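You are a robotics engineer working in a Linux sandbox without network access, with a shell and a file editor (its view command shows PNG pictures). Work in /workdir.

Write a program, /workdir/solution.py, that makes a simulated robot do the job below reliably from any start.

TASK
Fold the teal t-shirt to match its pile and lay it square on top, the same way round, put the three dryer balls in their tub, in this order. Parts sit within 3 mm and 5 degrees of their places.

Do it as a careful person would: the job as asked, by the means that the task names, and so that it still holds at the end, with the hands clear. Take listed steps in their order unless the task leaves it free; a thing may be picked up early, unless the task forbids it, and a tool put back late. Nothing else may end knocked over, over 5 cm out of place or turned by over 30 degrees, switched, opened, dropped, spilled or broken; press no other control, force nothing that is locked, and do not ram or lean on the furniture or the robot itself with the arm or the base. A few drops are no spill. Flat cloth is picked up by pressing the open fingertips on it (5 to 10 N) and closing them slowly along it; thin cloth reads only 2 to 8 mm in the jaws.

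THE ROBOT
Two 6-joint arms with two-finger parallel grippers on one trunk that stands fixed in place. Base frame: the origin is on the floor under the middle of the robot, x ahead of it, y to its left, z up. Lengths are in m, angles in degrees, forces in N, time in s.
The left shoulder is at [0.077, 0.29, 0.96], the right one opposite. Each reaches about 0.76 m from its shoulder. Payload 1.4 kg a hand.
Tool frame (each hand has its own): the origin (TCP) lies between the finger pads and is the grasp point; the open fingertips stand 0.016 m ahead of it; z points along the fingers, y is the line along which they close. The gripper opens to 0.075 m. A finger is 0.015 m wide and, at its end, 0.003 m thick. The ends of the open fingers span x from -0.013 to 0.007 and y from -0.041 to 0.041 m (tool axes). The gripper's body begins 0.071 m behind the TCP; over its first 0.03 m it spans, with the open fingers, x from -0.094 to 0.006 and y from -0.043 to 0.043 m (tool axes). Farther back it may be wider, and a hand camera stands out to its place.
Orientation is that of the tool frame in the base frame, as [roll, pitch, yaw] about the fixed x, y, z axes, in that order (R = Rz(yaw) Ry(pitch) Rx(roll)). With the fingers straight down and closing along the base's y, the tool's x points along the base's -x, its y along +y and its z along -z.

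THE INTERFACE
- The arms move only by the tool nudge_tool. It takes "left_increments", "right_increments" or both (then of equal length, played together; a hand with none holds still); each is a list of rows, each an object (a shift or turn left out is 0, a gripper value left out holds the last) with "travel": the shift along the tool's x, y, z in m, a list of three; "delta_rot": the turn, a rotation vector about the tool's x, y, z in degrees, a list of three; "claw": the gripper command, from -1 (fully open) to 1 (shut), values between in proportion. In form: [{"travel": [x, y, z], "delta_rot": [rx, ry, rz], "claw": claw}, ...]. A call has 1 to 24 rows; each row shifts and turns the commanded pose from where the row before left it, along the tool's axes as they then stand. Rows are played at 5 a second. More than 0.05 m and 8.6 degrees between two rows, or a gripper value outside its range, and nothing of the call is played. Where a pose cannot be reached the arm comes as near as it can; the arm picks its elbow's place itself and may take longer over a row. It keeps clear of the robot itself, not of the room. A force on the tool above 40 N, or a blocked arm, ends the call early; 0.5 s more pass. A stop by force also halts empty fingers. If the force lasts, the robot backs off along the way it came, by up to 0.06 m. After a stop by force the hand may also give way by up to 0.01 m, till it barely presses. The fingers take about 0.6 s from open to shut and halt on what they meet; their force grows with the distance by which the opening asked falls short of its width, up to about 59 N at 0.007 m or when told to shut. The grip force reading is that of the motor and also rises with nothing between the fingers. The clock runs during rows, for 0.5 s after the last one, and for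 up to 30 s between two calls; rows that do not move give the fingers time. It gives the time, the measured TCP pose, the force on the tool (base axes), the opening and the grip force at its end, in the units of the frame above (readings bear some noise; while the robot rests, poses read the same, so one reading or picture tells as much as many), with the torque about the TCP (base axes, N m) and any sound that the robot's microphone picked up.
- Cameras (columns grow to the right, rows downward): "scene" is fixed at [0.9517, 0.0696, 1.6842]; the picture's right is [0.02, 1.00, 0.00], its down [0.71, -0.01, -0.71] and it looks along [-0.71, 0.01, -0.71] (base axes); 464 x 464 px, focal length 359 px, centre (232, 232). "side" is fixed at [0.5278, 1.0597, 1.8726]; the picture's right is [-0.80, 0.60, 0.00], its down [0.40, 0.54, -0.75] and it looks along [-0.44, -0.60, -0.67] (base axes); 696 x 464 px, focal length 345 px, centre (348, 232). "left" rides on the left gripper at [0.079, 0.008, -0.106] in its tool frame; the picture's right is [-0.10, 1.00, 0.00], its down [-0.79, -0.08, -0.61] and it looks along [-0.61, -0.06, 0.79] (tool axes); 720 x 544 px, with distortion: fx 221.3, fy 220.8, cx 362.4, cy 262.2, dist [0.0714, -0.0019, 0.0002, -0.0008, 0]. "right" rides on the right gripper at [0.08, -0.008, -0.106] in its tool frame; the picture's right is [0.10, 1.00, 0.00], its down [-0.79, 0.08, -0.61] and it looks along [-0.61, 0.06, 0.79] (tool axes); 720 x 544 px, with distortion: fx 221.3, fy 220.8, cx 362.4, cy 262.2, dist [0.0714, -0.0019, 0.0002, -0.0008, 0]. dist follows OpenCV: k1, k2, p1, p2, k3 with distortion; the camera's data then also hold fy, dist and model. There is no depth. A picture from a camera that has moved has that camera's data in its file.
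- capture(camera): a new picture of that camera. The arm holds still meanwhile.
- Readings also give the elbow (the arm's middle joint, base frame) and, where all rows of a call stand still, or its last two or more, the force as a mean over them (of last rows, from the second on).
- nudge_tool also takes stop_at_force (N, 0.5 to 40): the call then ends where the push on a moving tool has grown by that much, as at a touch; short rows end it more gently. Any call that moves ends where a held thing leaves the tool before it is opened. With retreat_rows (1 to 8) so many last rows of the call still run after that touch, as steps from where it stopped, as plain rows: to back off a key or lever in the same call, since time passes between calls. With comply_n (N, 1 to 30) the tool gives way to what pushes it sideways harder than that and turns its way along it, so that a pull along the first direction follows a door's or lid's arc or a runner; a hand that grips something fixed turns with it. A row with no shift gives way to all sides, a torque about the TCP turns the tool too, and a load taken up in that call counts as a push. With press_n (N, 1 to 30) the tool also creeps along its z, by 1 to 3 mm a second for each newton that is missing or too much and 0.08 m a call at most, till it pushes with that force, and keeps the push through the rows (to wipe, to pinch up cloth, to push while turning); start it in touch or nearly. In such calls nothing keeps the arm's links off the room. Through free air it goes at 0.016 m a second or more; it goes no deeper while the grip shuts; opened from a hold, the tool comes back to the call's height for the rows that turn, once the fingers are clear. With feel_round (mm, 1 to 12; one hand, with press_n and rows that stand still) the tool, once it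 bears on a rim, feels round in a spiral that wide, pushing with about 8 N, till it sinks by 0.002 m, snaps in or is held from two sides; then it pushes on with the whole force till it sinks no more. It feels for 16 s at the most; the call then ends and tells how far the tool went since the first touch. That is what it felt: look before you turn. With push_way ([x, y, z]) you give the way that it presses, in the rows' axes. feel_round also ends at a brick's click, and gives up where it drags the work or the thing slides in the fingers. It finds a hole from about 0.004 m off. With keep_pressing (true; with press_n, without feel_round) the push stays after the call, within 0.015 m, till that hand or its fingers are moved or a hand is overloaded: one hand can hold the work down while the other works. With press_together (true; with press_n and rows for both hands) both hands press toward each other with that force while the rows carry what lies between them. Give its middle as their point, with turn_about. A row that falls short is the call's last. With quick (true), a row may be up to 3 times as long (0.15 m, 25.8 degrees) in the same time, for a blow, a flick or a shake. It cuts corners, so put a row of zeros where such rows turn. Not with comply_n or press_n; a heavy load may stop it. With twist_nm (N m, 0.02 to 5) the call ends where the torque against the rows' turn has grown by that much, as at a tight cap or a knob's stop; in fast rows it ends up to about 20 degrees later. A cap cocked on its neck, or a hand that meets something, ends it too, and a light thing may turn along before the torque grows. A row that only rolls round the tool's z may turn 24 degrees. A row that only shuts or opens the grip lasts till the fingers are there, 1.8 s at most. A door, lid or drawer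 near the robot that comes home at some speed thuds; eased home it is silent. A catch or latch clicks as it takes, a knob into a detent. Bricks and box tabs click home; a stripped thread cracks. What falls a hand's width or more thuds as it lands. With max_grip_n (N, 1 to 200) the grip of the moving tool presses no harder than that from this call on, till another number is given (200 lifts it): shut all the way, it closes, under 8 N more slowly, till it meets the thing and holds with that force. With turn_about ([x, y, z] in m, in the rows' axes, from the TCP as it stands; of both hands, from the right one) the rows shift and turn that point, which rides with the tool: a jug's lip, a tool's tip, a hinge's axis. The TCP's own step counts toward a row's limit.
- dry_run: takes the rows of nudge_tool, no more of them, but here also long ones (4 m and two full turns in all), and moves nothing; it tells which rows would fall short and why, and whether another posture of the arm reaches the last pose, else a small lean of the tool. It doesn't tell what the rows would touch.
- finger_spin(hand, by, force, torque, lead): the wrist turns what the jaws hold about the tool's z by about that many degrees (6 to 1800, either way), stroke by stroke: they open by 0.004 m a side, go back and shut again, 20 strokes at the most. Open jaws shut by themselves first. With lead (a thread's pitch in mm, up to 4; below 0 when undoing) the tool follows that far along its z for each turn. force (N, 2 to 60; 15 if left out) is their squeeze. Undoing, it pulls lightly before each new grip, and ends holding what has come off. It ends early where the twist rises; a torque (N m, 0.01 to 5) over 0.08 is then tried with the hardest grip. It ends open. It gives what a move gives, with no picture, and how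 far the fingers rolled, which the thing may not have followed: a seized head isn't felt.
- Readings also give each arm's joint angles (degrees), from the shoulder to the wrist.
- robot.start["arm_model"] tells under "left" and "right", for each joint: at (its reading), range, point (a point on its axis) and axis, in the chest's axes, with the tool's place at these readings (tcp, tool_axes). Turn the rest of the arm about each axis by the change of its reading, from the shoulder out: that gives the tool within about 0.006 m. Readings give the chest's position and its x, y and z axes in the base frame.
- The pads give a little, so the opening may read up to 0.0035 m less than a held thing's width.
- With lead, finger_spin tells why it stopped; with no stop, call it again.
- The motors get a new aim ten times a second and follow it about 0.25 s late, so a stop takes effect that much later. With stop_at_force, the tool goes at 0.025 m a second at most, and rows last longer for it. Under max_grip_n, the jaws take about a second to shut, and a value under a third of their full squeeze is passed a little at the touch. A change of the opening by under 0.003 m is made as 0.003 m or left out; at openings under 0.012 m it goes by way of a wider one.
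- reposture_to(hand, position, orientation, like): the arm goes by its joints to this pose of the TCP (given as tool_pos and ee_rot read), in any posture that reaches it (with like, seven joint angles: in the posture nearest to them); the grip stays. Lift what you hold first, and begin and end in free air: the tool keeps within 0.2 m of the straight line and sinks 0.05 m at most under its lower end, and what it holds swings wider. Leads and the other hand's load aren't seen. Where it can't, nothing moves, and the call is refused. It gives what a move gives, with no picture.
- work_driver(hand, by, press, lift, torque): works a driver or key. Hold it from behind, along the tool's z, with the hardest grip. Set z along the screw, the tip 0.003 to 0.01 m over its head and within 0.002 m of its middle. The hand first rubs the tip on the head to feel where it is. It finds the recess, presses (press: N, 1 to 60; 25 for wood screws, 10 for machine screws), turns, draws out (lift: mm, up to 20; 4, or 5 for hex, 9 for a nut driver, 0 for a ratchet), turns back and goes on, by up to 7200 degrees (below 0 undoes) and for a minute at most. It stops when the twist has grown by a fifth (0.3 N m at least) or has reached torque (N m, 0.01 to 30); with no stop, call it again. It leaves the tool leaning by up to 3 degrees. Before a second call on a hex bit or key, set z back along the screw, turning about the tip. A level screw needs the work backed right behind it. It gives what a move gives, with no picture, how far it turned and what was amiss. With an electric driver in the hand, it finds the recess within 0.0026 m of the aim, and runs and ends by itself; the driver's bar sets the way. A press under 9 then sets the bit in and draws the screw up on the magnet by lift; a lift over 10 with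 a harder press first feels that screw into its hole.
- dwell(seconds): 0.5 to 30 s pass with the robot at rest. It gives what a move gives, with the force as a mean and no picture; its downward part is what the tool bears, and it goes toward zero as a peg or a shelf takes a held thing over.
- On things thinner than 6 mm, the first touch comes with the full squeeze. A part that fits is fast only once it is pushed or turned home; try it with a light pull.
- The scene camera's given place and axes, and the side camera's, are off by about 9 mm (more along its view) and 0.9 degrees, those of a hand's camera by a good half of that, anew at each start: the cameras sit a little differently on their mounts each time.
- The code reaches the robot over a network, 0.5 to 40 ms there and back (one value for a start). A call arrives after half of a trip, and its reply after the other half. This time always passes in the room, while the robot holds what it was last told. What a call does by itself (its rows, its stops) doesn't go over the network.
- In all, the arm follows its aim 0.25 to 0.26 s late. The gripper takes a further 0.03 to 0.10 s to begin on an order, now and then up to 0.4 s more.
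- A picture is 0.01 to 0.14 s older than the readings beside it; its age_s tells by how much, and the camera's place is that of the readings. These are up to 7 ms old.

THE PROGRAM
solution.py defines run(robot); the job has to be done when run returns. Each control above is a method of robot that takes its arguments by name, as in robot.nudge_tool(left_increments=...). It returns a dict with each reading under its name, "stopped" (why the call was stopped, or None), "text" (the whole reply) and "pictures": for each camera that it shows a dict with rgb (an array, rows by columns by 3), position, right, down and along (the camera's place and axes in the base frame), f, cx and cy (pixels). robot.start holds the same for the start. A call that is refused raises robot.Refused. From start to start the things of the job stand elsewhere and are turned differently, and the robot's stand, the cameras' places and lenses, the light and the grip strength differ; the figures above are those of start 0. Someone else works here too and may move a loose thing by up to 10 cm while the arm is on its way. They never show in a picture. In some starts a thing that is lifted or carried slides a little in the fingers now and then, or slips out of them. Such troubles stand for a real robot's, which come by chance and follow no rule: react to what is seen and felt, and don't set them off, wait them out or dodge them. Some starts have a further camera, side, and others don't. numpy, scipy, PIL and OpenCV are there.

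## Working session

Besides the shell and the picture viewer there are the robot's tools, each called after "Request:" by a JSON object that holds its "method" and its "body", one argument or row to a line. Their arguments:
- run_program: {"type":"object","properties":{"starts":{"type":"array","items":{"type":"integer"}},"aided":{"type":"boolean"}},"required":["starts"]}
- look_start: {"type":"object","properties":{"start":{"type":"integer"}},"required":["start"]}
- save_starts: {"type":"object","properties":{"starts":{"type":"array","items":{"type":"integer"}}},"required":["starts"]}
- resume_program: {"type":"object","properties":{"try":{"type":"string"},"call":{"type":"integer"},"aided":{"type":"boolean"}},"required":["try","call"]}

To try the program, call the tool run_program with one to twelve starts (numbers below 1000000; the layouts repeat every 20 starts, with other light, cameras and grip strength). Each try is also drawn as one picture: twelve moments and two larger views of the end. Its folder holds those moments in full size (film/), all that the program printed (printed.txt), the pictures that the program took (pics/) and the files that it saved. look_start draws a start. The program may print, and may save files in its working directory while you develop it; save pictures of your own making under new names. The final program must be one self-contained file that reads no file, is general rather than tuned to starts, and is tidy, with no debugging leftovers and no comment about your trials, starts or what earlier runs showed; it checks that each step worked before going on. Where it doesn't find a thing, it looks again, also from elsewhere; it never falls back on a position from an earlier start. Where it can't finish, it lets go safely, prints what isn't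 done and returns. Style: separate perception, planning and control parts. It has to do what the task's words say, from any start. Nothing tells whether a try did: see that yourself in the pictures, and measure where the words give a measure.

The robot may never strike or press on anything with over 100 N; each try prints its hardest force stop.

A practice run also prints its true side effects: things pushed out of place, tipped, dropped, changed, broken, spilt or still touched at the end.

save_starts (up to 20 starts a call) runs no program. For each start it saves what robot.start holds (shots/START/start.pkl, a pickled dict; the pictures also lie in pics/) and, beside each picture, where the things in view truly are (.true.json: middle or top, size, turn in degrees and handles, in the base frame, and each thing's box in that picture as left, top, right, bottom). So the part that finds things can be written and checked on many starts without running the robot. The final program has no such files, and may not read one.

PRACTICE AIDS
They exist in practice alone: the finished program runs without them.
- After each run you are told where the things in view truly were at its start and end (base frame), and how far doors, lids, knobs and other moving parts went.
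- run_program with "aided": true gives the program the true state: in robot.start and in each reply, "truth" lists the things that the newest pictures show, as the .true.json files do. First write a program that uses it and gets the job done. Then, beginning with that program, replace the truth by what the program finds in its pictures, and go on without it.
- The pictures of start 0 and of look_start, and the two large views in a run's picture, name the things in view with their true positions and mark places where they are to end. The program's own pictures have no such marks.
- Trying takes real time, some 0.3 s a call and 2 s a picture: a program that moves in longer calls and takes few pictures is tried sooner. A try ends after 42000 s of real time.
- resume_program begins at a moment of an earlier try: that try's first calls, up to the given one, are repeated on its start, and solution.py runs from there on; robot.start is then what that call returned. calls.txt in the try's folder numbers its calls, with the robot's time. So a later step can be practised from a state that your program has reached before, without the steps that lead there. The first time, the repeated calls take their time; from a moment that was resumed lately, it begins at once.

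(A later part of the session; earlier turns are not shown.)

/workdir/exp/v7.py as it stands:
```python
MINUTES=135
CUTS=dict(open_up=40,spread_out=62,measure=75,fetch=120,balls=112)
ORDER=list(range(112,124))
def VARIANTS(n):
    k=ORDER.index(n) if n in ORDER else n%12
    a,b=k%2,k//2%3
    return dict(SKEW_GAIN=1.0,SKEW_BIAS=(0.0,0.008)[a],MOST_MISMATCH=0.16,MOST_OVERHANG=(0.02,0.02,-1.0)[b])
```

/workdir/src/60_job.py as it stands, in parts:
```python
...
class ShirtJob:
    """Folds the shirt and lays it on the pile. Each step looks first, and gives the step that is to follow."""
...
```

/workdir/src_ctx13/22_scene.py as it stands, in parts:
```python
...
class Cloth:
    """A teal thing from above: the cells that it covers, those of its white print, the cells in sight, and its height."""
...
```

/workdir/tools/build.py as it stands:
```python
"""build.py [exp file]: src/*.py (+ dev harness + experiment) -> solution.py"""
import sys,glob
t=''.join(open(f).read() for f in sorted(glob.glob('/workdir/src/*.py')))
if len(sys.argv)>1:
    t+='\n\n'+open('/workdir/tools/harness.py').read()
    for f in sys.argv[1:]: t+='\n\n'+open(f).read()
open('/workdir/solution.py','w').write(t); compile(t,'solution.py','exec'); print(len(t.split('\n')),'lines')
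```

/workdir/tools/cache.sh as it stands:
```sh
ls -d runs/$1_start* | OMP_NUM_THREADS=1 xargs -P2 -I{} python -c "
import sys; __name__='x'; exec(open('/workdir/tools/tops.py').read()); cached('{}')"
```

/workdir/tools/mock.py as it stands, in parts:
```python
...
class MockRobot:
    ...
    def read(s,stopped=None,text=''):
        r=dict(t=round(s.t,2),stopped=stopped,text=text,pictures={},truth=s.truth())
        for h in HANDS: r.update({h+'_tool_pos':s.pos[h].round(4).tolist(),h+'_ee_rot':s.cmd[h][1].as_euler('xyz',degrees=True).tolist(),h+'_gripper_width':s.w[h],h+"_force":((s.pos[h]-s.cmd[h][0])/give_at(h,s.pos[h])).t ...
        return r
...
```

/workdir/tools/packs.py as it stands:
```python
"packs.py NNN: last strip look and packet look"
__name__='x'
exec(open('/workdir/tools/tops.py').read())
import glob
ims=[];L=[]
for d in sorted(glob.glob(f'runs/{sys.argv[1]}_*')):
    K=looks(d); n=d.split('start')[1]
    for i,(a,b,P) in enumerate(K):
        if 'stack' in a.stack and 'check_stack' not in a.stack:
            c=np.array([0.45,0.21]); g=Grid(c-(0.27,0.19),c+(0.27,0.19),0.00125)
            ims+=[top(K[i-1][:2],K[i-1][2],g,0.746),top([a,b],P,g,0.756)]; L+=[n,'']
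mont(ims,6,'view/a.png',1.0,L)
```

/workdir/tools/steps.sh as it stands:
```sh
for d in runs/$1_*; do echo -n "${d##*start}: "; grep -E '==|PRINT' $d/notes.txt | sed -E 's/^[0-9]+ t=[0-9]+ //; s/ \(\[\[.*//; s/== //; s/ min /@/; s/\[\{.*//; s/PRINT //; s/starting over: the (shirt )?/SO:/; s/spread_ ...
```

```bash
cd /workdir && cat > exp/loose.py <<'EOF'
ShirtJob.is_neat=lambda s,c,b,l=None:True
_stack=ShirtJob.stack
def stack(s):
    old=Cloth.shows_print; Cloth.shows_print=property(lambda c:True)
    try: return _stack(s)
    finally: Cloth.shows_print=old
ShirtJob.stack=stack
EOF
grep -n "shows_print" src/22_scene.py; (STATE=packet OMP_NUM_THREADS=1 timeout 500 python tools/mockrun.py v7,c2,loose 4 > /tmp/m4.txt 2>&1 &) ; STATE=flat OMP_NUM_THREADS=1 timeout 500 python tools/mockrun.py v7,c2,loose 1 2>&1 | tail -30; sleep 5; cat /tmp/m4.txt
```

```text
73:    def shows_print(self):
184:        if cloth.shows_print:
143 t=123 PRINT the shirt stands out 0.017 m beyond the pile
162 t=142 PRINT starting over: the shirt had to be fetched back
235 t=196 PRINT Not done: the shirt does not lie neatly on its pile
min 0
1 real 26 sim 196 awake 57 []
57 t=46 PRINT the shirt stands out 0.006 m beyond the pile
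76 t=65 PRINT starting over: the shirt had to be fetched back
77 t=66 PRINT Not done: the shirt does not lie neatly on its pile; not all the balls are seen in their tub
min 0
4 real 10 sim 66 awake 26 []
```

```bash
cd /workdir && grep -vE 'pressed|closer' /tmp/mock/m_start1/notes.txt | cut -c1-260 | head -70; python tools/build.py exp/v7.py exp/c2.py && python -c "import ast;ast.parse(open('/workdir/solution.py').read())"
```

```text
0 t=0 variant {'SKEW_GAIN': 1.0, 'SKEW_BIAS': 0.008, 'MOST_MISMATCH': 0.16, 'MOST_OVERHANG': 0.02}
15 t=10 [0.741, 0.222, 0.596, -0.07, [0.61, -0.149]] Box([0.399, -0.366] hd -4.6 L 0.229 W 0.204) 0.7813 Box([0.669, -0.154] hd 0.0 L 0.124 W 0.124) [{'name': 'folded teal t-shirt', 'centre': [np.float64(0.39819747585731513), np.float64(-0.36613933498450346), 
15 t=10 == open_up min 0 ([[675, 382, 742], [698, 26, 742], [349, -84, 742], [316, 447, 742], [224, 175, 742]], 0.75)
15 t=10 == measure min 0 ([[675, 382, 742], [698, 26, 742], [349, -84, 742], [316, 447, 742], [224, 175, 742]], 0.75)
22 t=13   spread Spread(ov 0.960 dbl 0 o [-0.01, 0.478] hd 182 shr 0.99) print 0.0
22 t=13   first body Box([0.452, 0.189] hd -177.7 L 0.475 W 0.356) length 0.465
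22 t=13 == fold_sides min 0 ([[675, 382, 742], [698, 26, 742], [349, -84, 742], [316, 447, 742], [224, 175, 742]], 0.75)
22 t=13   body Box([0.452, 0.189] hd -177.7 L 0.475 W 0.356) shoulders [0.227, 0.235] hems [0.17, 0.18]
22 t=13   flank -1 0.18
22 t=13   flank 1 0.17
22 t=13   -- fold_sleeve [-1, 0.097]
29 t=20   shut [('left', 0.004)]
29 t=20   held {'left': [0.317, 0.44]} [(0.004, 0, 0)] ([[676, 382, 742], [698, 26, 742], [346, -80, 742], [317, 442, 742], [225, 181, 742]], 0.75)
31 t=23   carried [[[0.319, 0.393, 0.799]], [[0.322, 0.318, 0.846]], [[0.327, 0.195, 0.785]]] at [[0.327, 0.195, 0.785]] [0.004] ([[660, 375, 742], [698, 26, 742], [346, -80, 742], [327, 195, 785], [225, 180, 742]], 0.75)
33 t=24   fold edge 0.106
35 t=25   carried [[[0.327, 0.18, 0.781]], [[0.328, 0.177, 0.765]]] at [[0.327, 0.177, 0.765]] [0.004] ([[672, 313, 742], [698, 26, 742], [346, -80, 742], [328, 177, 765], [225, 180, 742]], 0.75)
37 t=27   let go ([[672, 312, 742], [698, 26, 742], [346, -80, 742], [337, 179, 742], [225, 180, 742]], 0.75)
43 t=30   body Box([0.452, 0.189] hd -177.7 L 0.475 W 0.356) shoulders [0.227, 0.102] hems [0.17, 0.124]
43 t=30   flank -1 0.124
43 t=30   flank 1 0.17
43 t=30   -- fold_whole_side [0.098, 0.067]
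43 t=30   hem grip 1 [0.586, 0.024] up 0.098
53 t=39   shut [('left', 0.004), ('right', 0.004)]
53 t=39   held {'left': [0.568, 0.035], 'right': [0.343, -0.072]} [(0.004, 33, 0), (0.004, 0, 0)] ([[671, 311, 742], [696, 20, 742], [343, -76, 742], [337, 179, 742], [227, 171, 742]], 0.75)
55 t=42   carried [[[0.566, 0.067, 0.781], [0.341, -0.036, 0.796]], [[0.564, 0.118, 0.813], [0.339, 0.021, 0.845]], [[0.561, 0.203, 0.765], [0.336, 0.095, 0.863]]] at [[0.555, 0.2, 0.768], [0.342, 0.098, 0.861]] [0.004, 0.004] ([[671, 311, 742], [622, 158, 742
57 t=44   let go ([[671, 311, 742], [601, 155, 742], [336, 95, 863], [337, 179, 742], [227, 171, 743]], 0.75)
60 t=47   carried [[[0.333, 0.168, 0.819]], [[0.331, 0.229, 0.765]]] at [[0.331, 0.229, 0.765]] [0.004] ([[671, 311, 742], [601, 155, 742], [331, 229, 765], [337, 179, 742], [227, 171, 742]], 0.75)
63 t=50   let go ([[671, 311, 742], [601, 155, 742], [328, 218, 742], [337, 179, 742], [227, 171, 742]], 0.75)
70 t=55   body Box([0.452, 0.185] hd -177.7 L 0.475 W 0.356) shoulders [0.09, 0.102] hems [0.053, 0.126]
70 t=55   flank -1 0.125
70 t=55   flank 1 0.07
70 t=55 == draw_clear min 0 ([[671, 311, 742], [601, 155, 742], [328, 218, 742], [337, 179, 742], [227, 171, 742]], 0.75)
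70 t=55   body Box([0.452, 0.185] hd -177.7 L 0.475 W 0.356) shoulders [0.09, 0.102] hems [0.053, 0.126]
70 t=55   strip Box([0.452, 0.204] hd -172.3 L 0.465 W 0.190) match 0.94
70 t=55   box Box([0.452, 0.204] hd -172.3 L 0.465 W 0.190) match 0.94 length 0.460
75 t=61   drawn [[0.564, 0.219], [0.991, 0.133], 0.05] [0.608, 0.226, 0.861] ([[671, 311, 742], [601, 155, 742], [328, 218, 742], [337, 179, 742], [227, 171, 742]], 0.75)
81 t=64   body Box([0.496, 0.191] hd -177.7 L 0.475 W 0.356) shoulders [0.09, 0.102] hems [0.053, 0.126]
81 t=64   strip Box([0.497, 0.21] hd -172.3 L 0.464 W 0.190) match 0.94
81 t=64   box Box([0.497, 0.21] hd -172.3 L 0.464 W 0.190) match 0.94 length 0.459
81 t=64 == fold_across min 0 ([[715, 317, 742], [645, 161, 742], [373, 224, 742], [381, 185, 742], [272, 177, 742]], 0.75)
81 t=64   body Box([0.496, 0.191] hd -177.7 L 0.475 W 0.356) shoulders [0.09, 0.102] hems [0.053, 0.126]
81 t=64   strip Box([0.497, 0.21] hd -172.3 L 0.464 W 0.190) match 0.94
81 t=64   box Box([0.497, 0.21] hd -172.3 L 0.464 W 0.190) match 0.94 length 0.459
91 t=73   shut [('left', 0.004), ('right', 0.004)]
91 t=73   held {'left': [0.275, 0.256], 'right': [0.304, 0.096]} [(0.004, 24, -75), (0.004, 24, -262)] ([[709, 314, 742], [645, 161, 742], [372, 229, 742], [383, 185, 742], [283, 175, 743]], 0.75)
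93 t=74   carried [[[0.273, 0.263, 0.786], [0.306, 0.095, 0.786]]] at [[0.274, 0.258, 0.786], [0.306, 0.099, 0.786]] [0.004, 0.004] ([[682, 288, 742], [647, 159, 742], [369, 228, 742], [383, 185, 742], [281, 176, 780]], 0.75)
95 t=75   carried [[[0.273, 0.269, 0.786], [0.307, 0.089, 0.786]]] at [[0.275, 0.258, 0.786], [0.305, 0.099, 0.786]] [0.004, 0.004] ([[682, 288, 742], [647, 159, 742], [369, 228, 742], [383, 185, 742], [281, 176, 779]], 0.75)
95 t=75   took {'middle': [0.29, 0.179], 'held': [0.289, 0.179], 'span': 0.167, 'skew': -0.01} span 0.162
97 t=80   carried [[[0.176, 0.248, 0.891], [0.2, 0.083, 0.891]], [[0.221, 0.254, 0.826], [0.244, 0.088, 0.826]], [[0.596, 0.304, 0.771], [0.616, 0.139, 0.771]]] at [[0.596, 0.302, 0.771], [0.615, 0.141, 0.771]] [0.004, 0.004] ([[485, 264, 742], [510, 151, 742]
100 t=83   let go ([[485, 264, 742], [510, 151, 742], [468, 160, 742], [416, 242, 742], [635, 224, 742]], 0.75)
100 t=83 == stack min 0 ([[485, 264, 742], [510, 151, 742], [468, 160, 742], [416, 242, 742], [635, 224, 742]], 0.75)
108 t=89   pile Box([0.399, -0.366] hd -4.6 L 0.229 W 0.204)
114 t=92   box Box([0.492, 0.217] hd 4.0 L 0.273 W 0.269) match 0.85 length 0.278
124 t=101   shut [('left', 0.004), ('right', 0.004)]
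124 t=101   held {'left': [0.351, 0.325], 'right': [0.39, 0.087]} [(0.004, 24, -83), (0.004, 24, 90)] ([[483, 255, 742], [496, 153, 742], [467, 161, 742], [392, 241, 742], [614, 217, 742]], 0.75)
126 t=103   carried [[[0.352, 0.337, 0.786], [0.399, 0.081, 0.786]]] at [[0.354, 0.327, 0.786], [0.397, 0.09, 0.786]] [0.004, 0.004] ([[463, 259, 742], [484, 159, 742], [467, 162, 742], [390, 237, 742], [601, 218, 742]], 0.75)
126 t=103   took {'middle': [0.375, 0.209], 'held': [0.37, 0.208], 'span': 0.246, 'skew': -0.029} span 0.241
128 t=105   carried [[[0.498, 0.34, 0.952], [0.515, 0.095, 0.952]], [[0.445, 0.337, 1.114], [0.463, 0.091, 1.114]]] at [[0.446, 0.334, 1.115], [0.462, 0.094, 1.114]] [0.004, 0.004] ([[426, 341, 941], [472, 71, 966], [449, 91, 931], [433, 374, 937], [459, 192, 
131 t=114   carried [[[0.35, -0.244, 1.124], [0.33, -0.489, 1.124]], [[0.572, -0.262, 1.074], [0.552, -0.507, 1.074]], [[0.33, -0.242, 0.831], [0.31, -0.488, 0.831]]] at [[0.329, -0.245, 0.831], [0.31, -0.485, 0.831]] [0.004, 0.004] ([[440, -283, 783], [390, -
133 t=115   carried [[[0.31, -0.241, 0.803], [0.29, -0.486, 0.803]]] at [[0.309, -0.243, 0.803], [0.29, -0.483, 0.803]] [0.004, 0.004] ([[440, -283, 783], [383, -421, 783], [419, -426, 783], [398, -294, 783], [498, -412, 785]], 0.75)
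136 t=118   let go ([[442, -270, 783], [356, -405, 783], [425, -413, 783], [395, -297, 783], [498, -411, 783]], 0.75)
136 t=118 == check_stack min 0 ([[442, -270, 783], [356, -405, 783], [425, -413, 783], [395, -297, 783], [498, -411, 783]], 0.75)
143 t=123   overhangs [5.0, 17.0, -17.0, 15.0] [{'name': 'teal t-shirt', 'own_corners': [[0.442, -0.27, 0.783], [0.356, -0.405, 0.783], [0.425, -0.413, 0.783], [0.395, -0.297, 0.783]], 'neck': [0.498, -0.411, 0.783], 'centre': [0.374, -0.38, 0.79], 'lies_open'
143 t=123 PRINT the shirt stands out 0.017 m beyond the pile
143 t=123 == fetch min 0 ([[442, -270, 783], [356, -405, 783], [425, -413, 783], [395, -297, 783], [498, -411, 783]], 0.75)
156 t=133   shut [('right', 0.004)]
156 t=133   held {'right': [0.321, -0.362]} [(0.004, 0, -90)] ([[421, -289, 783], [356, -403, 783], [424, -415, 783], [385, -315, 783], [494, -406, 785]], 0.75)
158 t=134   carried [[[0.321, -0.36, 0.981]]] at [[0.321, -0.36, 0.981]] [0.004] ([[322, -361, 805], [336, -380, 783], [386, -416, 783], [298, -339, 783], [384, -344, 792]], 0.75)
160 t=139   carried [[[0.321, -0.36, 1.291]], [[0.392, 0.12, 1.291]], [[0.392, 0.12, 0.831]]] at [[0.392, 0.12, 0.831]] [0.004] ([[411, 103, 742], [399, 77, 742], [399, 117, 742], [364, 109, 742], [377, 94, 742]], 0.75)
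162 t=142   let go ([[391, 101, 742], [400, 77, 742], [399, 117, 742], [364, 109, 742], [377, 92, 742]], 0.75)
2103 lines
```

Request:
{"method": "run_program", "body": {
  "starts": [112,113,114,115,116,117,118,119,120,121,122,123],
  "aided": true
}}

```text
start 112: the program ran to its end; ended at 143 s after 165 calls; force stops 0; side effects: none; picture: runs/022_start112/film.png
truly, at the start (base frame, m): teal t-shirt middle [0.421, 0.2, 0.775], its own corners (two of the hem, then the upper outer ends) [[0.502, 0.195, 0.742], [0.426, 0.177, 0.741], [0.404, 0.298, 0.741], [0.482, 0.127, 0.743]], the middle of its top edge [0.33, 0.253, 0.741], 17% lying open; dryer ball middle [0.55, -0.11, 0.773], turned -90.0 degrees; dryer ball middle [0.535, -0.19, 0.773], turned -50.0 degrees; dryer ball middle [0.47, -0.13, 0.773], turned -10.0 degrees; folded teal t-shirt middle [0.38, -0.377, 0.771], turned -91.0 degrees; folded teal t-shirt middle [0.389, -0.386, 0.75], turned -93.0 degrees
truly, at the end (base frame, m): teal t-shirt middle [0.409, 0.211, 0.748], its own corners (two of the hem, then the upper outer ends) [[0.62, 0.358, 0.755], [0.625, 0.085, 0.772], [0.344, 0.092, 0.741], [0.246, 0.326, 0.754]], the middle of its top edge [0.199, 0.176, 0.734], 76% lying open; dryer ball middle [0.55, -0.11, 0.773], turned -90.0 degrees; dryer ball middle [0.535, -0.19, 0.773], turned -50.0 degrees; dryer ball middle [0.47, -0.13, 0.773], turned -10.0 degrees; folded teal t-shirt middle [0.38, -0.377, 0.771], turned -91.0 degrees; folded teal t-shirt middle [0.389, -0.386, 0.75], turned -93.0 degrees
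late
min 71

start 113: the program ran to its end; ended at 110 s after 139 calls; force stops 0; side effects: none; picture: runs/022_start113/film.png
truly, at the start (base frame, m): teal t-shirt middle [0.439, 0.22, 0.775], its own corners (two of the hem, then the upper outer ends) [[0.358, 0.225, 0.742], [0.434, 0.243, 0.741], [0.456, 0.122, 0.741], [0.378, 0.293, 0.743]], the middle of its top edge [0.53, 0.167, 0.741], 17% lying open; dryer ball middle [0.55, -0.11, 0.773], turned -90.0 degrees; dryer ball middle [0.535, -0.19, 0.773], turned -50.0 degrees; dryer ball middle [0.47, -0.13, 0.773], turned -10.0 degrees; folded teal t-shirt middle [0.385, -0.383, 0.771], turned -84.0 degrees; folded teal t-shirt middle [0.399, -0.385, 0.75], turned -87.0 degrees
truly, at the end (base frame, m): teal t-shirt middle [0.534, 0.248, 0.745], its own corners (two of the hem, then the upper outer ends) [[0.294, 0.101, 0.742], [0.293, 0.422, 0.75], [0.634, 0.498, 0.754], [0.657, -0.017, 0.745]], the middle of its top edge [0.621, 0.239, 0.751], 82% lying open; dryer ball middle [0.55, -0.11, 0.773], turned -90.0 degrees; dryer ball middle [0.535, -0.19, 0.773], turned -50.0 degrees; dryer ball middle [0.47, -0.13, 0.773], turned -10.0 degrees; folded teal t-shirt middle [0.385, -0.383, 0.771], turned -84.0 degrees; folded teal t-shirt middle [0.399, -0.385, 0.75], turned -87.0 degrees
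late
min 56

start 114: the program ran to its end; ended at 135 s after 156 calls; force stops 0; side effects: none; picture: runs/022_start114/film.png
truly, at the start (base frame, m): teal t-shirt middle [0.44, 0.2, 0.777], its own corners (two of the hem, then the upper outer ends) [[0.452, 0.133, 0.742], [0.422, 0.177, 0.742], [0.433, 0.309, 0.741], [0.503, 0.187, 0.745]], the middle of its top edge [0.446, 0.23, 0.803], 17% lying open; dryer ball middle [0.55, -0.11, 0.773], turned -90.0 degrees; dryer ball middle [0.535, -0.19, 0.773], turned -50.0 degrees; dryer ball middle [0.47, -0.13, 0.773], turned -10.0 degrees; folded teal t-shirt middle [0.404, -0.371, 0.771], turned -88.0 degrees; folded teal t-shirt middle [0.414, -0.377, 0.75], turned -90.0 degrees
truly, at the end (base frame, m): teal t-shirt middle [0.528, 0.265, 0.749], its own corners (two of the hem, then the upper outer ends) [[0.553, 0.561, 0.764], [0.365, 0.329, 0.742], [0.552, 0.009, 0.746], [0.407, 0.278, 0.753]], the middle of its top edge [0.571, 0.105, 0.742], 42% lying open; dryer ball middle [0.55, -0.11, 0.773], turned -90.0 degrees; dryer ball middle [0.535, -0.19, 0.773], turned -50.0 degrees; dryer ball middle [0.47, -0.13, 0.773], turned -10.0 degrees; dryer ball board middle [0.59, -0.15, 0.744], turned -90.0 degrees; ball tub middle [0.675, -0.15, 0.769], turned -90.0 degrees; folded teal t-shirt middle [0.404, -0.371, 0.771], turned -88.0 degrees; folded teal t-shirt middle [0.414, -0.377, 0.75], turned -90.0 degrees; red shorts middle [0.712, -0.395, 0.773], its own corners (two of the hem, then the upper outer ends) [[0.663, -0.384, 0.741], [0.669, -0.502, 0.741], [0.778, -0.514, 0.744], [0.804, -0.366, 0.743]], the middle of its top edge [0.733, -0.471, 0.741], 18% lying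 open
late
min 68

start 115: the program ran to its end; ended at 128 s after 146 calls; force stops 0; side effects: none; picture: runs/022_start115/film.png
truly, at the start (base frame, m): teal t-shirt middle [0.44, 0.2, 0.777], its own corners (two of the hem, then the upper outer ends) [[0.452, 0.133, 0.742], [0.422, 0.177, 0.742], [0.433, 0.309, 0.741], [0.503, 0.187, 0.745]], the middle of its top edge [0.446, 0.23, 0.803], 17% lying open; dryer ball middle [0.55, -0.11, 0.773], turned -90.0 degrees; dryer ball middle [0.535, -0.19, 0.773], turned -50.0 degrees; dryer ball middle [0.47, -0.13, 0.773], turned -10.0 degrees; folded teal t-shirt middle [0.385, -0.37, 0.771], turned -92.0 degrees; folded teal t-shirt middle [0.394, -0.38, 0.75], turned -95.0 degrees
truly, at the end (base frame, m): teal t-shirt middle [0.422, 0.236, 0.745], its own corners (two of the hem, then the upper outer ends) [[0.585, 0.043, 0.754], [0.619, 0.374, 0.773], [0.331, 0.484, 0.75], [0.3, 0.0, 0.748]], the middle of its top edge [0.211, 0.256, 0.74], 85% lying open; dryer ball middle [0.55, -0.11, 0.773], turned -90.0 degrees; dryer ball middle [0.535, -0.19, 0.773], turned -50.0 degrees; dryer ball middle [0.47, -0.13, 0.773], turned -10.0 degrees; folded teal t-shirt middle [0.385, -0.37, 0.771], turned -92.0 degrees; folded teal t-shirt middle [0.394, -0.38, 0.75], turned -95.0 degrees
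late
min 65

start 116: the program ran to its end; ended at 104 s after 120 calls; force stops 0; side effects: none; picture: runs/022_start116/film.png
truly, at the start (base frame, m): teal t-shirt middle [0.42, 0.22, 0.777], its own corners (two of the hem, then the upper outer ends) [[0.408, 0.287, 0.742], [0.438, 0.243, 0.742], [0.427, 0.111, 0.741], [0.357, 0.233, 0.745]], the middle of its top edge [0.414, 0.19, 0.803], 16% lying open; dryer ball middle [0.55, -0.11, 0.773], turned -90.0 degrees; dryer ball middle [0.535, -0.19, 0.773], turned -50.0 degrees; dryer ball middle [0.47, -0.13, 0.773], turned -10.0 degrees; folded teal t-shirt middle [0.424, -0.384, 0.771], turned -91.0 degrees; folded teal t-shirt middle [0.434, -0.393, 0.75], turned -94.0 degrees
truly, at the end (base frame, m): teal t-shirt middle [0.556, 0.329, 0.756], its own corners (two of the hem, then the upper outer ends) [[0.401, 0.435, 0.742], [0.483, 0.313, 0.776], [0.571, 0.24, 0.757], [0.556, 0.299, 0.756]], the middle of its top edge [0.651, 0.244, 0.753], 28% lying open; dryer ball middle [0.55, -0.11, 0.773], turned -90.0 degrees; dryer ball middle [0.535, -0.19, 0.773], turned -50.0 degrees; dryer ball middle [0.47, -0.13, 0.773], turned -10.0 degrees; folded teal t-shirt middle [0.425, -0.384, 0.771], turned -91.0 degrees; folded teal t-shirt middle [0.434, -0.393, 0.75], turned -94.0 degrees
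late
min 56

start 117: the program ran to its end; ended at 268 s after 304 calls; force stops 0; side effects: none; picture: runs/022_start117/film.png
truly, at the start (base frame, m): teal t-shirt middle [0.44, 0.2, 0.777], its own corners (two of the hem, then the upper outer ends) [[0.452, 0.133, 0.742], [0.422, 0.177, 0.742], [0.433, 0.309, 0.741], [0.503, 0.187, 0.745]], the middle of its top edge [0.446, 0.23, 0.803], 17% lying open; dryer ball middle [0.55, -0.11, 0.773], turned -90.0 degrees; dryer ball middle [0.535, -0.19, 0.773], turned -50.0 degrees; dryer ball middle [0.47, -0.13, 0.773], turned -10.0 degrees; folded teal t-shirt middle [0.407, -0.388, 0.771], turned -83.0 degrees; folded teal t-shirt middle [0.421, -0.389, 0.75], turned -86.0 degrees
truly, at the end (base frame, m): teal t-shirt middle [0.391, -0.392, 0.794], its own corners (two of the hem, then the upper outer ends) [[0.508, -0.326, 0.795], [0.518, -0.451, 0.798], [0.364, -0.385, 0.793], [0.433, -0.397, 0.79]], the middle of its top edge [0.495, -0.385, 0.806], 29% lying open; dryer ball middle [0.55, -0.11, 0.773], turned -90.0 degrees; dryer ball middle [0.535, -0.19, 0.773], turned -50.0 degrees; dryer ball middle [0.47, -0.13, 0.773], turned -10.0 degrees; folded teal t-shirt middle [0.407, -0.388, 0.771], turned -83.0 degrees; folded teal t-shirt middle [0.421, -0.389, 0.75], turned -86.0 degrees
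late
min 124

start 118: the program ran to its end; ended at 104 s after 123 calls; force stops 0; side effects: none; picture: runs/022_start118/film.png
truly, at the start (base frame, m): teal t-shirt middle [0.42, 0.22, 0.777], its own corners (two of the hem, then the upper outer ends) [[0.408, 0.287, 0.742], [0.438, 0.243, 0.742], [0.427, 0.111, 0.741], [0.357, 0.233, 0.745]], the middle of its top edge [0.414, 0.19, 0.803], 16% lying open; dryer ball middle [0.55, -0.11, 0.773], turned -90.0 degrees; dryer ball middle [0.535, -0.19, 0.773], turned -50.0 degrees; dryer ball middle [0.47, -0.13, 0.773], turned -10.0 degrees; folded teal t-shirt middle [0.399, -0.365, 0.771], turned -89.0 degrees; folded teal t-shirt middle [0.408, -0.372, 0.75], turned -91.0 degrees
truly, at the end (base frame, m): teal t-shirt middle [0.538, 0.207, 0.745], its own corners (two of the hem, then the upper outer ends) [[0.368, 0.449, 0.742], [0.677, 0.444, 0.755], [0.667, 0.048, 0.763], [0.293, 0.086, 0.744]], the middle of its top edge [0.567, 0.007, 0.742], 86% lying open; dryer ball middle [0.55, -0.11, 0.773], turned -90.0 degrees; dryer ball middle [0.535, -0.19, 0.773], turned -50.0 degrees; dryer ball middle [0.47, -0.13, 0.773], turned -10.0 degrees; folded teal t-shirt middle [0.399, -0.365, 0.771], turned -89.0 degrees; folded teal t-shirt middle [0.408, -0.372, 0.75], turned -91.0 degrees
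late
min 56

start 119: the program ran to its end; ended at 289 s after 324 calls; force stops 0; side effects: none; picture: runs/022_start119/film.png
truly, at the start (base frame, m): teal t-shirt middle [0.42, 0.22, 0.777], its own corners (two of the hem, then the upper outer ends) [[0.408, 0.287, 0.742], [0.438, 0.243, 0.742], [0.427, 0.111, 0.741], [0.357, 0.233, 0.745]], the middle of its top edge [0.414, 0.19, 0.803], 16% lying open; dryer ball middle [0.55, -0.11, 0.773], turned -90.0 degrees; dryer ball middle [0.535, -0.19, 0.773], turned -50.0 degrees; dryer ball middle [0.47, -0.13, 0.773], turned -10.0 degrees; folded teal t-shirt middle [0.399, -0.365, 0.771], turned -89.0 degrees; folded teal t-shirt middle [0.408, -0.372, 0.75], turned -91.0 degrees
truly, at the end (base frame, m): teal t-shirt middle [0.38, -0.36, 0.793], its own corners (two of the hem, then the upper outer ends) [[0.508, -0.339, 0.791], [0.492, -0.443, 0.794], [0.422, -0.336, 0.791], [0.401, -0.366, 0.799]], the middle of its top edge [0.486, -0.361, 0.794], 30% lying open; dryer ball middle [0.55, -0.11, 0.773], turned -90.0 degrees; dryer ball middle [0.535, -0.19, 0.773], turned -50.0 degrees; dryer ball middle [0.47, -0.13, 0.773], turned -10.0 degrees; folded teal t-shirt middle [0.399, -0.365, 0.771], turned -89.0 degrees; folded teal t-shirt middle [0.408, -0.372, 0.75], turned -91.0 degrees
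late
min 133

start 120: the program ran to its end; ended at 276 s after 314 calls; force stops 0; side effects: none; picture: runs/022_start120/film.png
truly, at the start (base frame, m): teal t-shirt middle [0.421, 0.2, 0.775], its own corners (two of the hem, then the upper outer ends) [[0.502, 0.195, 0.742], [0.426, 0.177, 0.741], [0.404, 0.298, 0.741], [0.482, 0.127, 0.743]], the middle of its top edge [0.33, 0.253, 0.741], 17% lying open; dryer ball middle [0.55, -0.11, 0.773], turned -90.0 degrees; dryer ball middle [0.535, -0.19, 0.773], turned -50.0 degrees; dryer ball middle [0.47, -0.13, 0.773], turned -10.0 degrees; folded teal t-shirt middle [0.414, -0.381, 0.771], turned -84.0 degrees; folded teal t-shirt middle [0.428, -0.383, 0.75], turned -86.0 degrees
truly, at the end (base frame, m): teal t-shirt middle [0.419, -0.368, 0.794], its own corners (two of the hem, then the upper outer ends) [[0.532, -0.301, 0.785], [0.571, -0.418, 0.784], [0.497, -0.421, 0.796], [0.432, -0.366, 0.794]], the middle of its top edge [0.503, -0.298, 0.809], 31% lying open; dryer ball middle [0.55, -0.11, 0.773], turned -90.0 degrees; dryer ball middle [0.535, -0.19, 0.773], turned -50.0 degrees; dryer ball middle [0.47, -0.13, 0.773], turned -10.0 degrees; folded teal t-shirt middle [0.414, -0.381, 0.771], turned -84.0 degrees; folded teal t-shirt middle [0.428, -0.383, 0.75], turned -86.0 degrees
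late
min 130

start 121: the program ran to its end; ended at 282 s after 315 calls; force stops 0; side effects: none; picture: runs/022_start121/film.png
truly, at the start (base frame, m): teal t-shirt middle [0.42, 0.22, 0.777], its own corners (two of the hem, then the upper outer ends) [[0.408, 0.287, 0.742], [0.438, 0.243, 0.742], [0.427, 0.111, 0.741], [0.357, 0.233, 0.745]], the middle of its top edge [0.414, 0.19, 0.803], 16% lying open; dryer ball middle [0.55, -0.11, 0.773], turned -90.0 degrees; dryer ball middle [0.535, -0.19, 0.773], turned -50.0 degrees; dryer ball middle [0.47, -0.13, 0.773], turned -10.0 degrees; folded teal t-shirt middle [0.391, -0.368, 0.771], turned -91.0 degrees; folded teal t-shirt middle [0.4, -0.377, 0.75], turned -93.0 degrees
truly, at the end (base frame, m): teal t-shirt middle [0.379, -0.372, 0.793], its own corners (two of the hem, then the upper outer ends) [[0.491, -0.385, 0.788], [0.482, -0.433, 0.789], [0.375, -0.357, 0.787], [0.404, -0.402, 0.796]], the middle of its top edge [0.495, -0.375, 0.798], 28% lying open; dryer ball middle [0.55, -0.11, 0.773], turned -90.0 degrees; dryer ball middle [0.535, -0.19, 0.773], turned -50.0 degrees; dryer ball middle [0.47, -0.13, 0.773], turned -10.0 degrees; folded teal t-shirt middle [0.391, -0.368, 0.771], turned -91.0 degrees; folded teal t-shirt middle [0.4, -0.377, 0.75], turned -93.0 degrees
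late
min 134

start 122: the program ran to its end; ended at 298 s after 330 calls; force stops 0; side effects: wash tee is still touched; picture: runs/022_start122/film.png
truly, at the start (base frame, m): teal t-shirt middle [0.42, 0.22, 0.777], its own corners (two of the hem, then the upper outer ends) [[0.408, 0.287, 0.742], [0.438, 0.243, 0.742], [0.427, 0.111, 0.741], [0.357, 0.233, 0.745]], the middle of its top edge [0.414, 0.19, 0.803], 16% lying open; dryer ball middle [0.55, -0.11, 0.773], turned -90.0 degrees; dryer ball middle [0.535, -0.19, 0.773], turned -50.0 degrees; dryer ball middle [0.47, -0.13, 0.773], turned -10.0 degrees; folded teal t-shirt middle [0.411, -0.381, 0.771], turned -97.0 degrees; folded teal t-shirt middle [0.42, -0.397, 0.75], turned -100.0 degrees
truly, at the end (base frame, m): teal t-shirt middle [0.474, 0.203, 0.756], its own corners (two of the hem, then the upper outer ends) [[0.566, 0.281, 0.746], [0.566, 0.213, 0.756], [0.44, 0.133, 0.77], [0.504, 0.185, 0.765]], the middle of its top edge [0.594, 0.204, 0.751], 25% lying open; dryer ball middle [0.55, -0.11, 0.773], turned -90.0 degrees; dryer ball middle [0.535, -0.19, 0.773], turned -50.0 degrees; dryer ball middle [0.47, -0.13, 0.773], turned -10.0 degrees; dryer ball board middle [0.59, -0.15, 0.744], turned -90.0 degrees; toothbrush parts board middle [0.52, 0.283, 0.472], turned -90.0 degrees; ball tub middle [0.675, -0.15, 0.769], turned -90.0 degrees
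late
min 135

start 123: the program ran to its end; ended at 254 s after 287 calls; force stops 0; side effects: none; picture: runs/022_start123/film.png
truly, at the start (base frame, m): teal t-shirt middle [0.42, 0.22, 0.777], its own corners (two of the hem, then the upper outer ends) [[0.408, 0.287, 0.742], [0.438, 0.243, 0.742], [0.427, 0.111, 0.741], [0.357, 0.233, 0.745]], the middle of its top edge [0.414, 0.19, 0.803], 16% lying open; dryer ball middle [0.55, -0.11, 0.773], turned -90.0 degrees; dryer ball middle [0.535, -0.19, 0.773], turned -50.0 degrees; dryer ball middle [0.47, -0.13, 0.773], turned -10.0 degrees; folded teal t-shirt middle [0.388, -0.371, 0.771], turned -86.0 degrees; folded teal t-shirt middle [0.4, -0.376, 0.75], turned -89.0 degrees
truly, at the end (base frame, m): teal t-shirt middle [0.489, 0.21, 0.756], its own corners (two of the hem, then the upper outer ends) [[0.565, 0.255, 0.75], [0.571, 0.184, 0.754], [0.502, 0.207, 0.745], [0.499, 0.219, 0.764]], the middle of its top edge [0.552, 0.189, 0.776], 25% lying open; dryer ball middle [0.55, -0.11, 0.773], turned -90.0 degrees; dryer ball middle [0.535, -0.19, 0.773], turned -50.0 degrees; dryer ball middle [0.47, -0.13, 0.773], turned -10.0 degrees; folded teal t-shirt middle [0.388, -0.371, 0.771], turned -86.0 degrees; folded teal t-shirt middle [0.4, -0.376, 0.75], turned -89.0 degrees
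late
min 117
```

```bash
cd /workdir && bash tools/steps.sh 022 900; bash tools/cache.sh 022 2>&1 | tail -3; python tools/skew.py 022; python tools/final.py 022
```

```text
112: OPEN@1;sp@41;sp@58;measure@71;

113: OPEN@1;sp@41;sp@56;SO:would come to lie front up;

114: OPEN@1;sp@40;sp@56;

115: OPEN@1;sp@50;measure@65;

116: OPEN@1;sp@38;sp@55;SO:does not come open;

117: OPEN@1;sp@38;sp@53;measure@66;sides@67;draw_clear@86;across@90;stack@103;check_stack@124;the shirt stands out 0.021 m beyond the pile;

118: OPEN@1;sp@39;sp@56;SO:does not come open;

119: OPEN@1;sp@41;sp@58;measure@69;sides@70;draw_clear@93;across@97;stack@115;check_stack@133;balls ;

120: OPEN@1;sp@39;sp@54;measure@67;sides@67;draw_clear@87;across@90;stack@99;check_stack@129;the shirt stands out 0.036 m beyond the pile;

121: OPEN@1;sp@40;sp@58;measure@71;sides@71;draw_clear@96;across@100;stack@111;check_stack@133;balls ;

122: OPEN@1;sp@40;sp@56;measure@69;sides@69;draw_clear@93;across@97;stack@112;stack: the right hand gets no cloth between its fingers;stack@131;

123: OPEN@1;sp@39;sp@54;measure@67;sides@68;draw_clear@100;across@103;stack@116;SO:folded shirt does not match the pile;

117 1.0, SKEW_BIAS: 0.008, MOST_MISMATCH: 0.16, MOST_OVERHANG: -1.0 | strip hd -178 L 0.472 W 0.204 N 8.0 [0.0023, 0.0029] | packet hd 8 L 0.220 W 0.216 N 91.0 -8.0 [0.0071, 0.0078] | stack hd 7 N 92.0 -8.0 H 112.0 49.0 107.0 -76.0
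119 1.0, SKEW_BIAS: 0.008, MOST_MISMATCH: 0.16, MOST_OVERHANG: 0.02 | strip hd 178 L 0.486 W 0.204 N -14.0 [0.0023, 0.0019] | packet hd 7 L 0.229 W 0.212 N 106.0 -6.0 [0.008, 0.0053] | stack hd -0 N 90.0 5.0 H 112.0 27.0 96.0 -77.0
120 1.0, SKEW_BIAS: 0.0, MOST_MISMATCH: 0.16, MOST_OVERHANG: 0.02 | strip hd 177 L 0.469 W 0.192 N 11.0 [0.0019, 0.0026] | packet hd 0 L 0.200 W 0.219 N 45.0 6.0 [0.007, 0.0019] | stack hd 7 N 100.0 74.0 H 128.0 67.0 153.0 -54.0
121 1.0, SKEW_BIAS: 0.008, MOST_MISMATCH: 0.16, MOST_OVERHANG: 0.02 | strip hd -179 L 0.468 W 0.199 N -4.0 [0.0025, 0.0034] | packet hd 3 L 0.228 W 0.207 N 100.0 7.0 [0.0071, 0.0065] | stack hd -4 N 107.0 -2.0 H 104.0 -12.0 98.0 -61.0
117 [1.0, 0.008, 0.16, -1.0] top 0.829 open 0.29 mid [-16  -2] corners [[-106, 109], [-125, -98], [106, 78], [94, -119]] N [88 -8] H [[108, 49], [102, -76]] hands [[-95, 74], [-99, -88]] [0.807, 0.801] over  [1.0, 21.0, 8.0, 8.0
119 [1.0, 0.008, 0.16, 0.02] top 0.819 open 0.3 mid [-19   5] corners [[-105, 122], [-139, -73], [134, 64], [79, -126]] N [87  2] H [[109, 24], [92, -80]] hands [[-90, 78], [-103, -93]] [0.812, 0.799] over  [7.0, 5.0, 16.0, 13.0
120 [1.0, 0.0, 0.16, 0.02] top 0.824 open 0.31 mid [ 6 12] corners [[-119, 90], [-84, -93], [127, 111], [138, -89]] N [97 73] H [[126, 67], [152, -53]] hands [[-95, 88], [-96, -109]] [0.809, 0.802] over  [2.0, 6.0, 31.0, 36.0
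121 [1.0, 0.008, 0.16, 0.02] top 0.818 open 0.28 mid [-12  -4] corners [[-102, 114], [-127, -96], [92, 101], [97, -122]] N [104  -5] H [[100, -15], [92, -63]] hands [[-86, 75], [-101, -79]] [0.811, 0.8] over  [0.0, 12.0, 14.0, 8.0
```

```bash
cd /workdir && python tools/stacks.py 022 2>&1 | tail -3; cp view/a.png view/b.png; python tools/packs.py 022 2>&1 | tail -3
```

```text
(no output)
```

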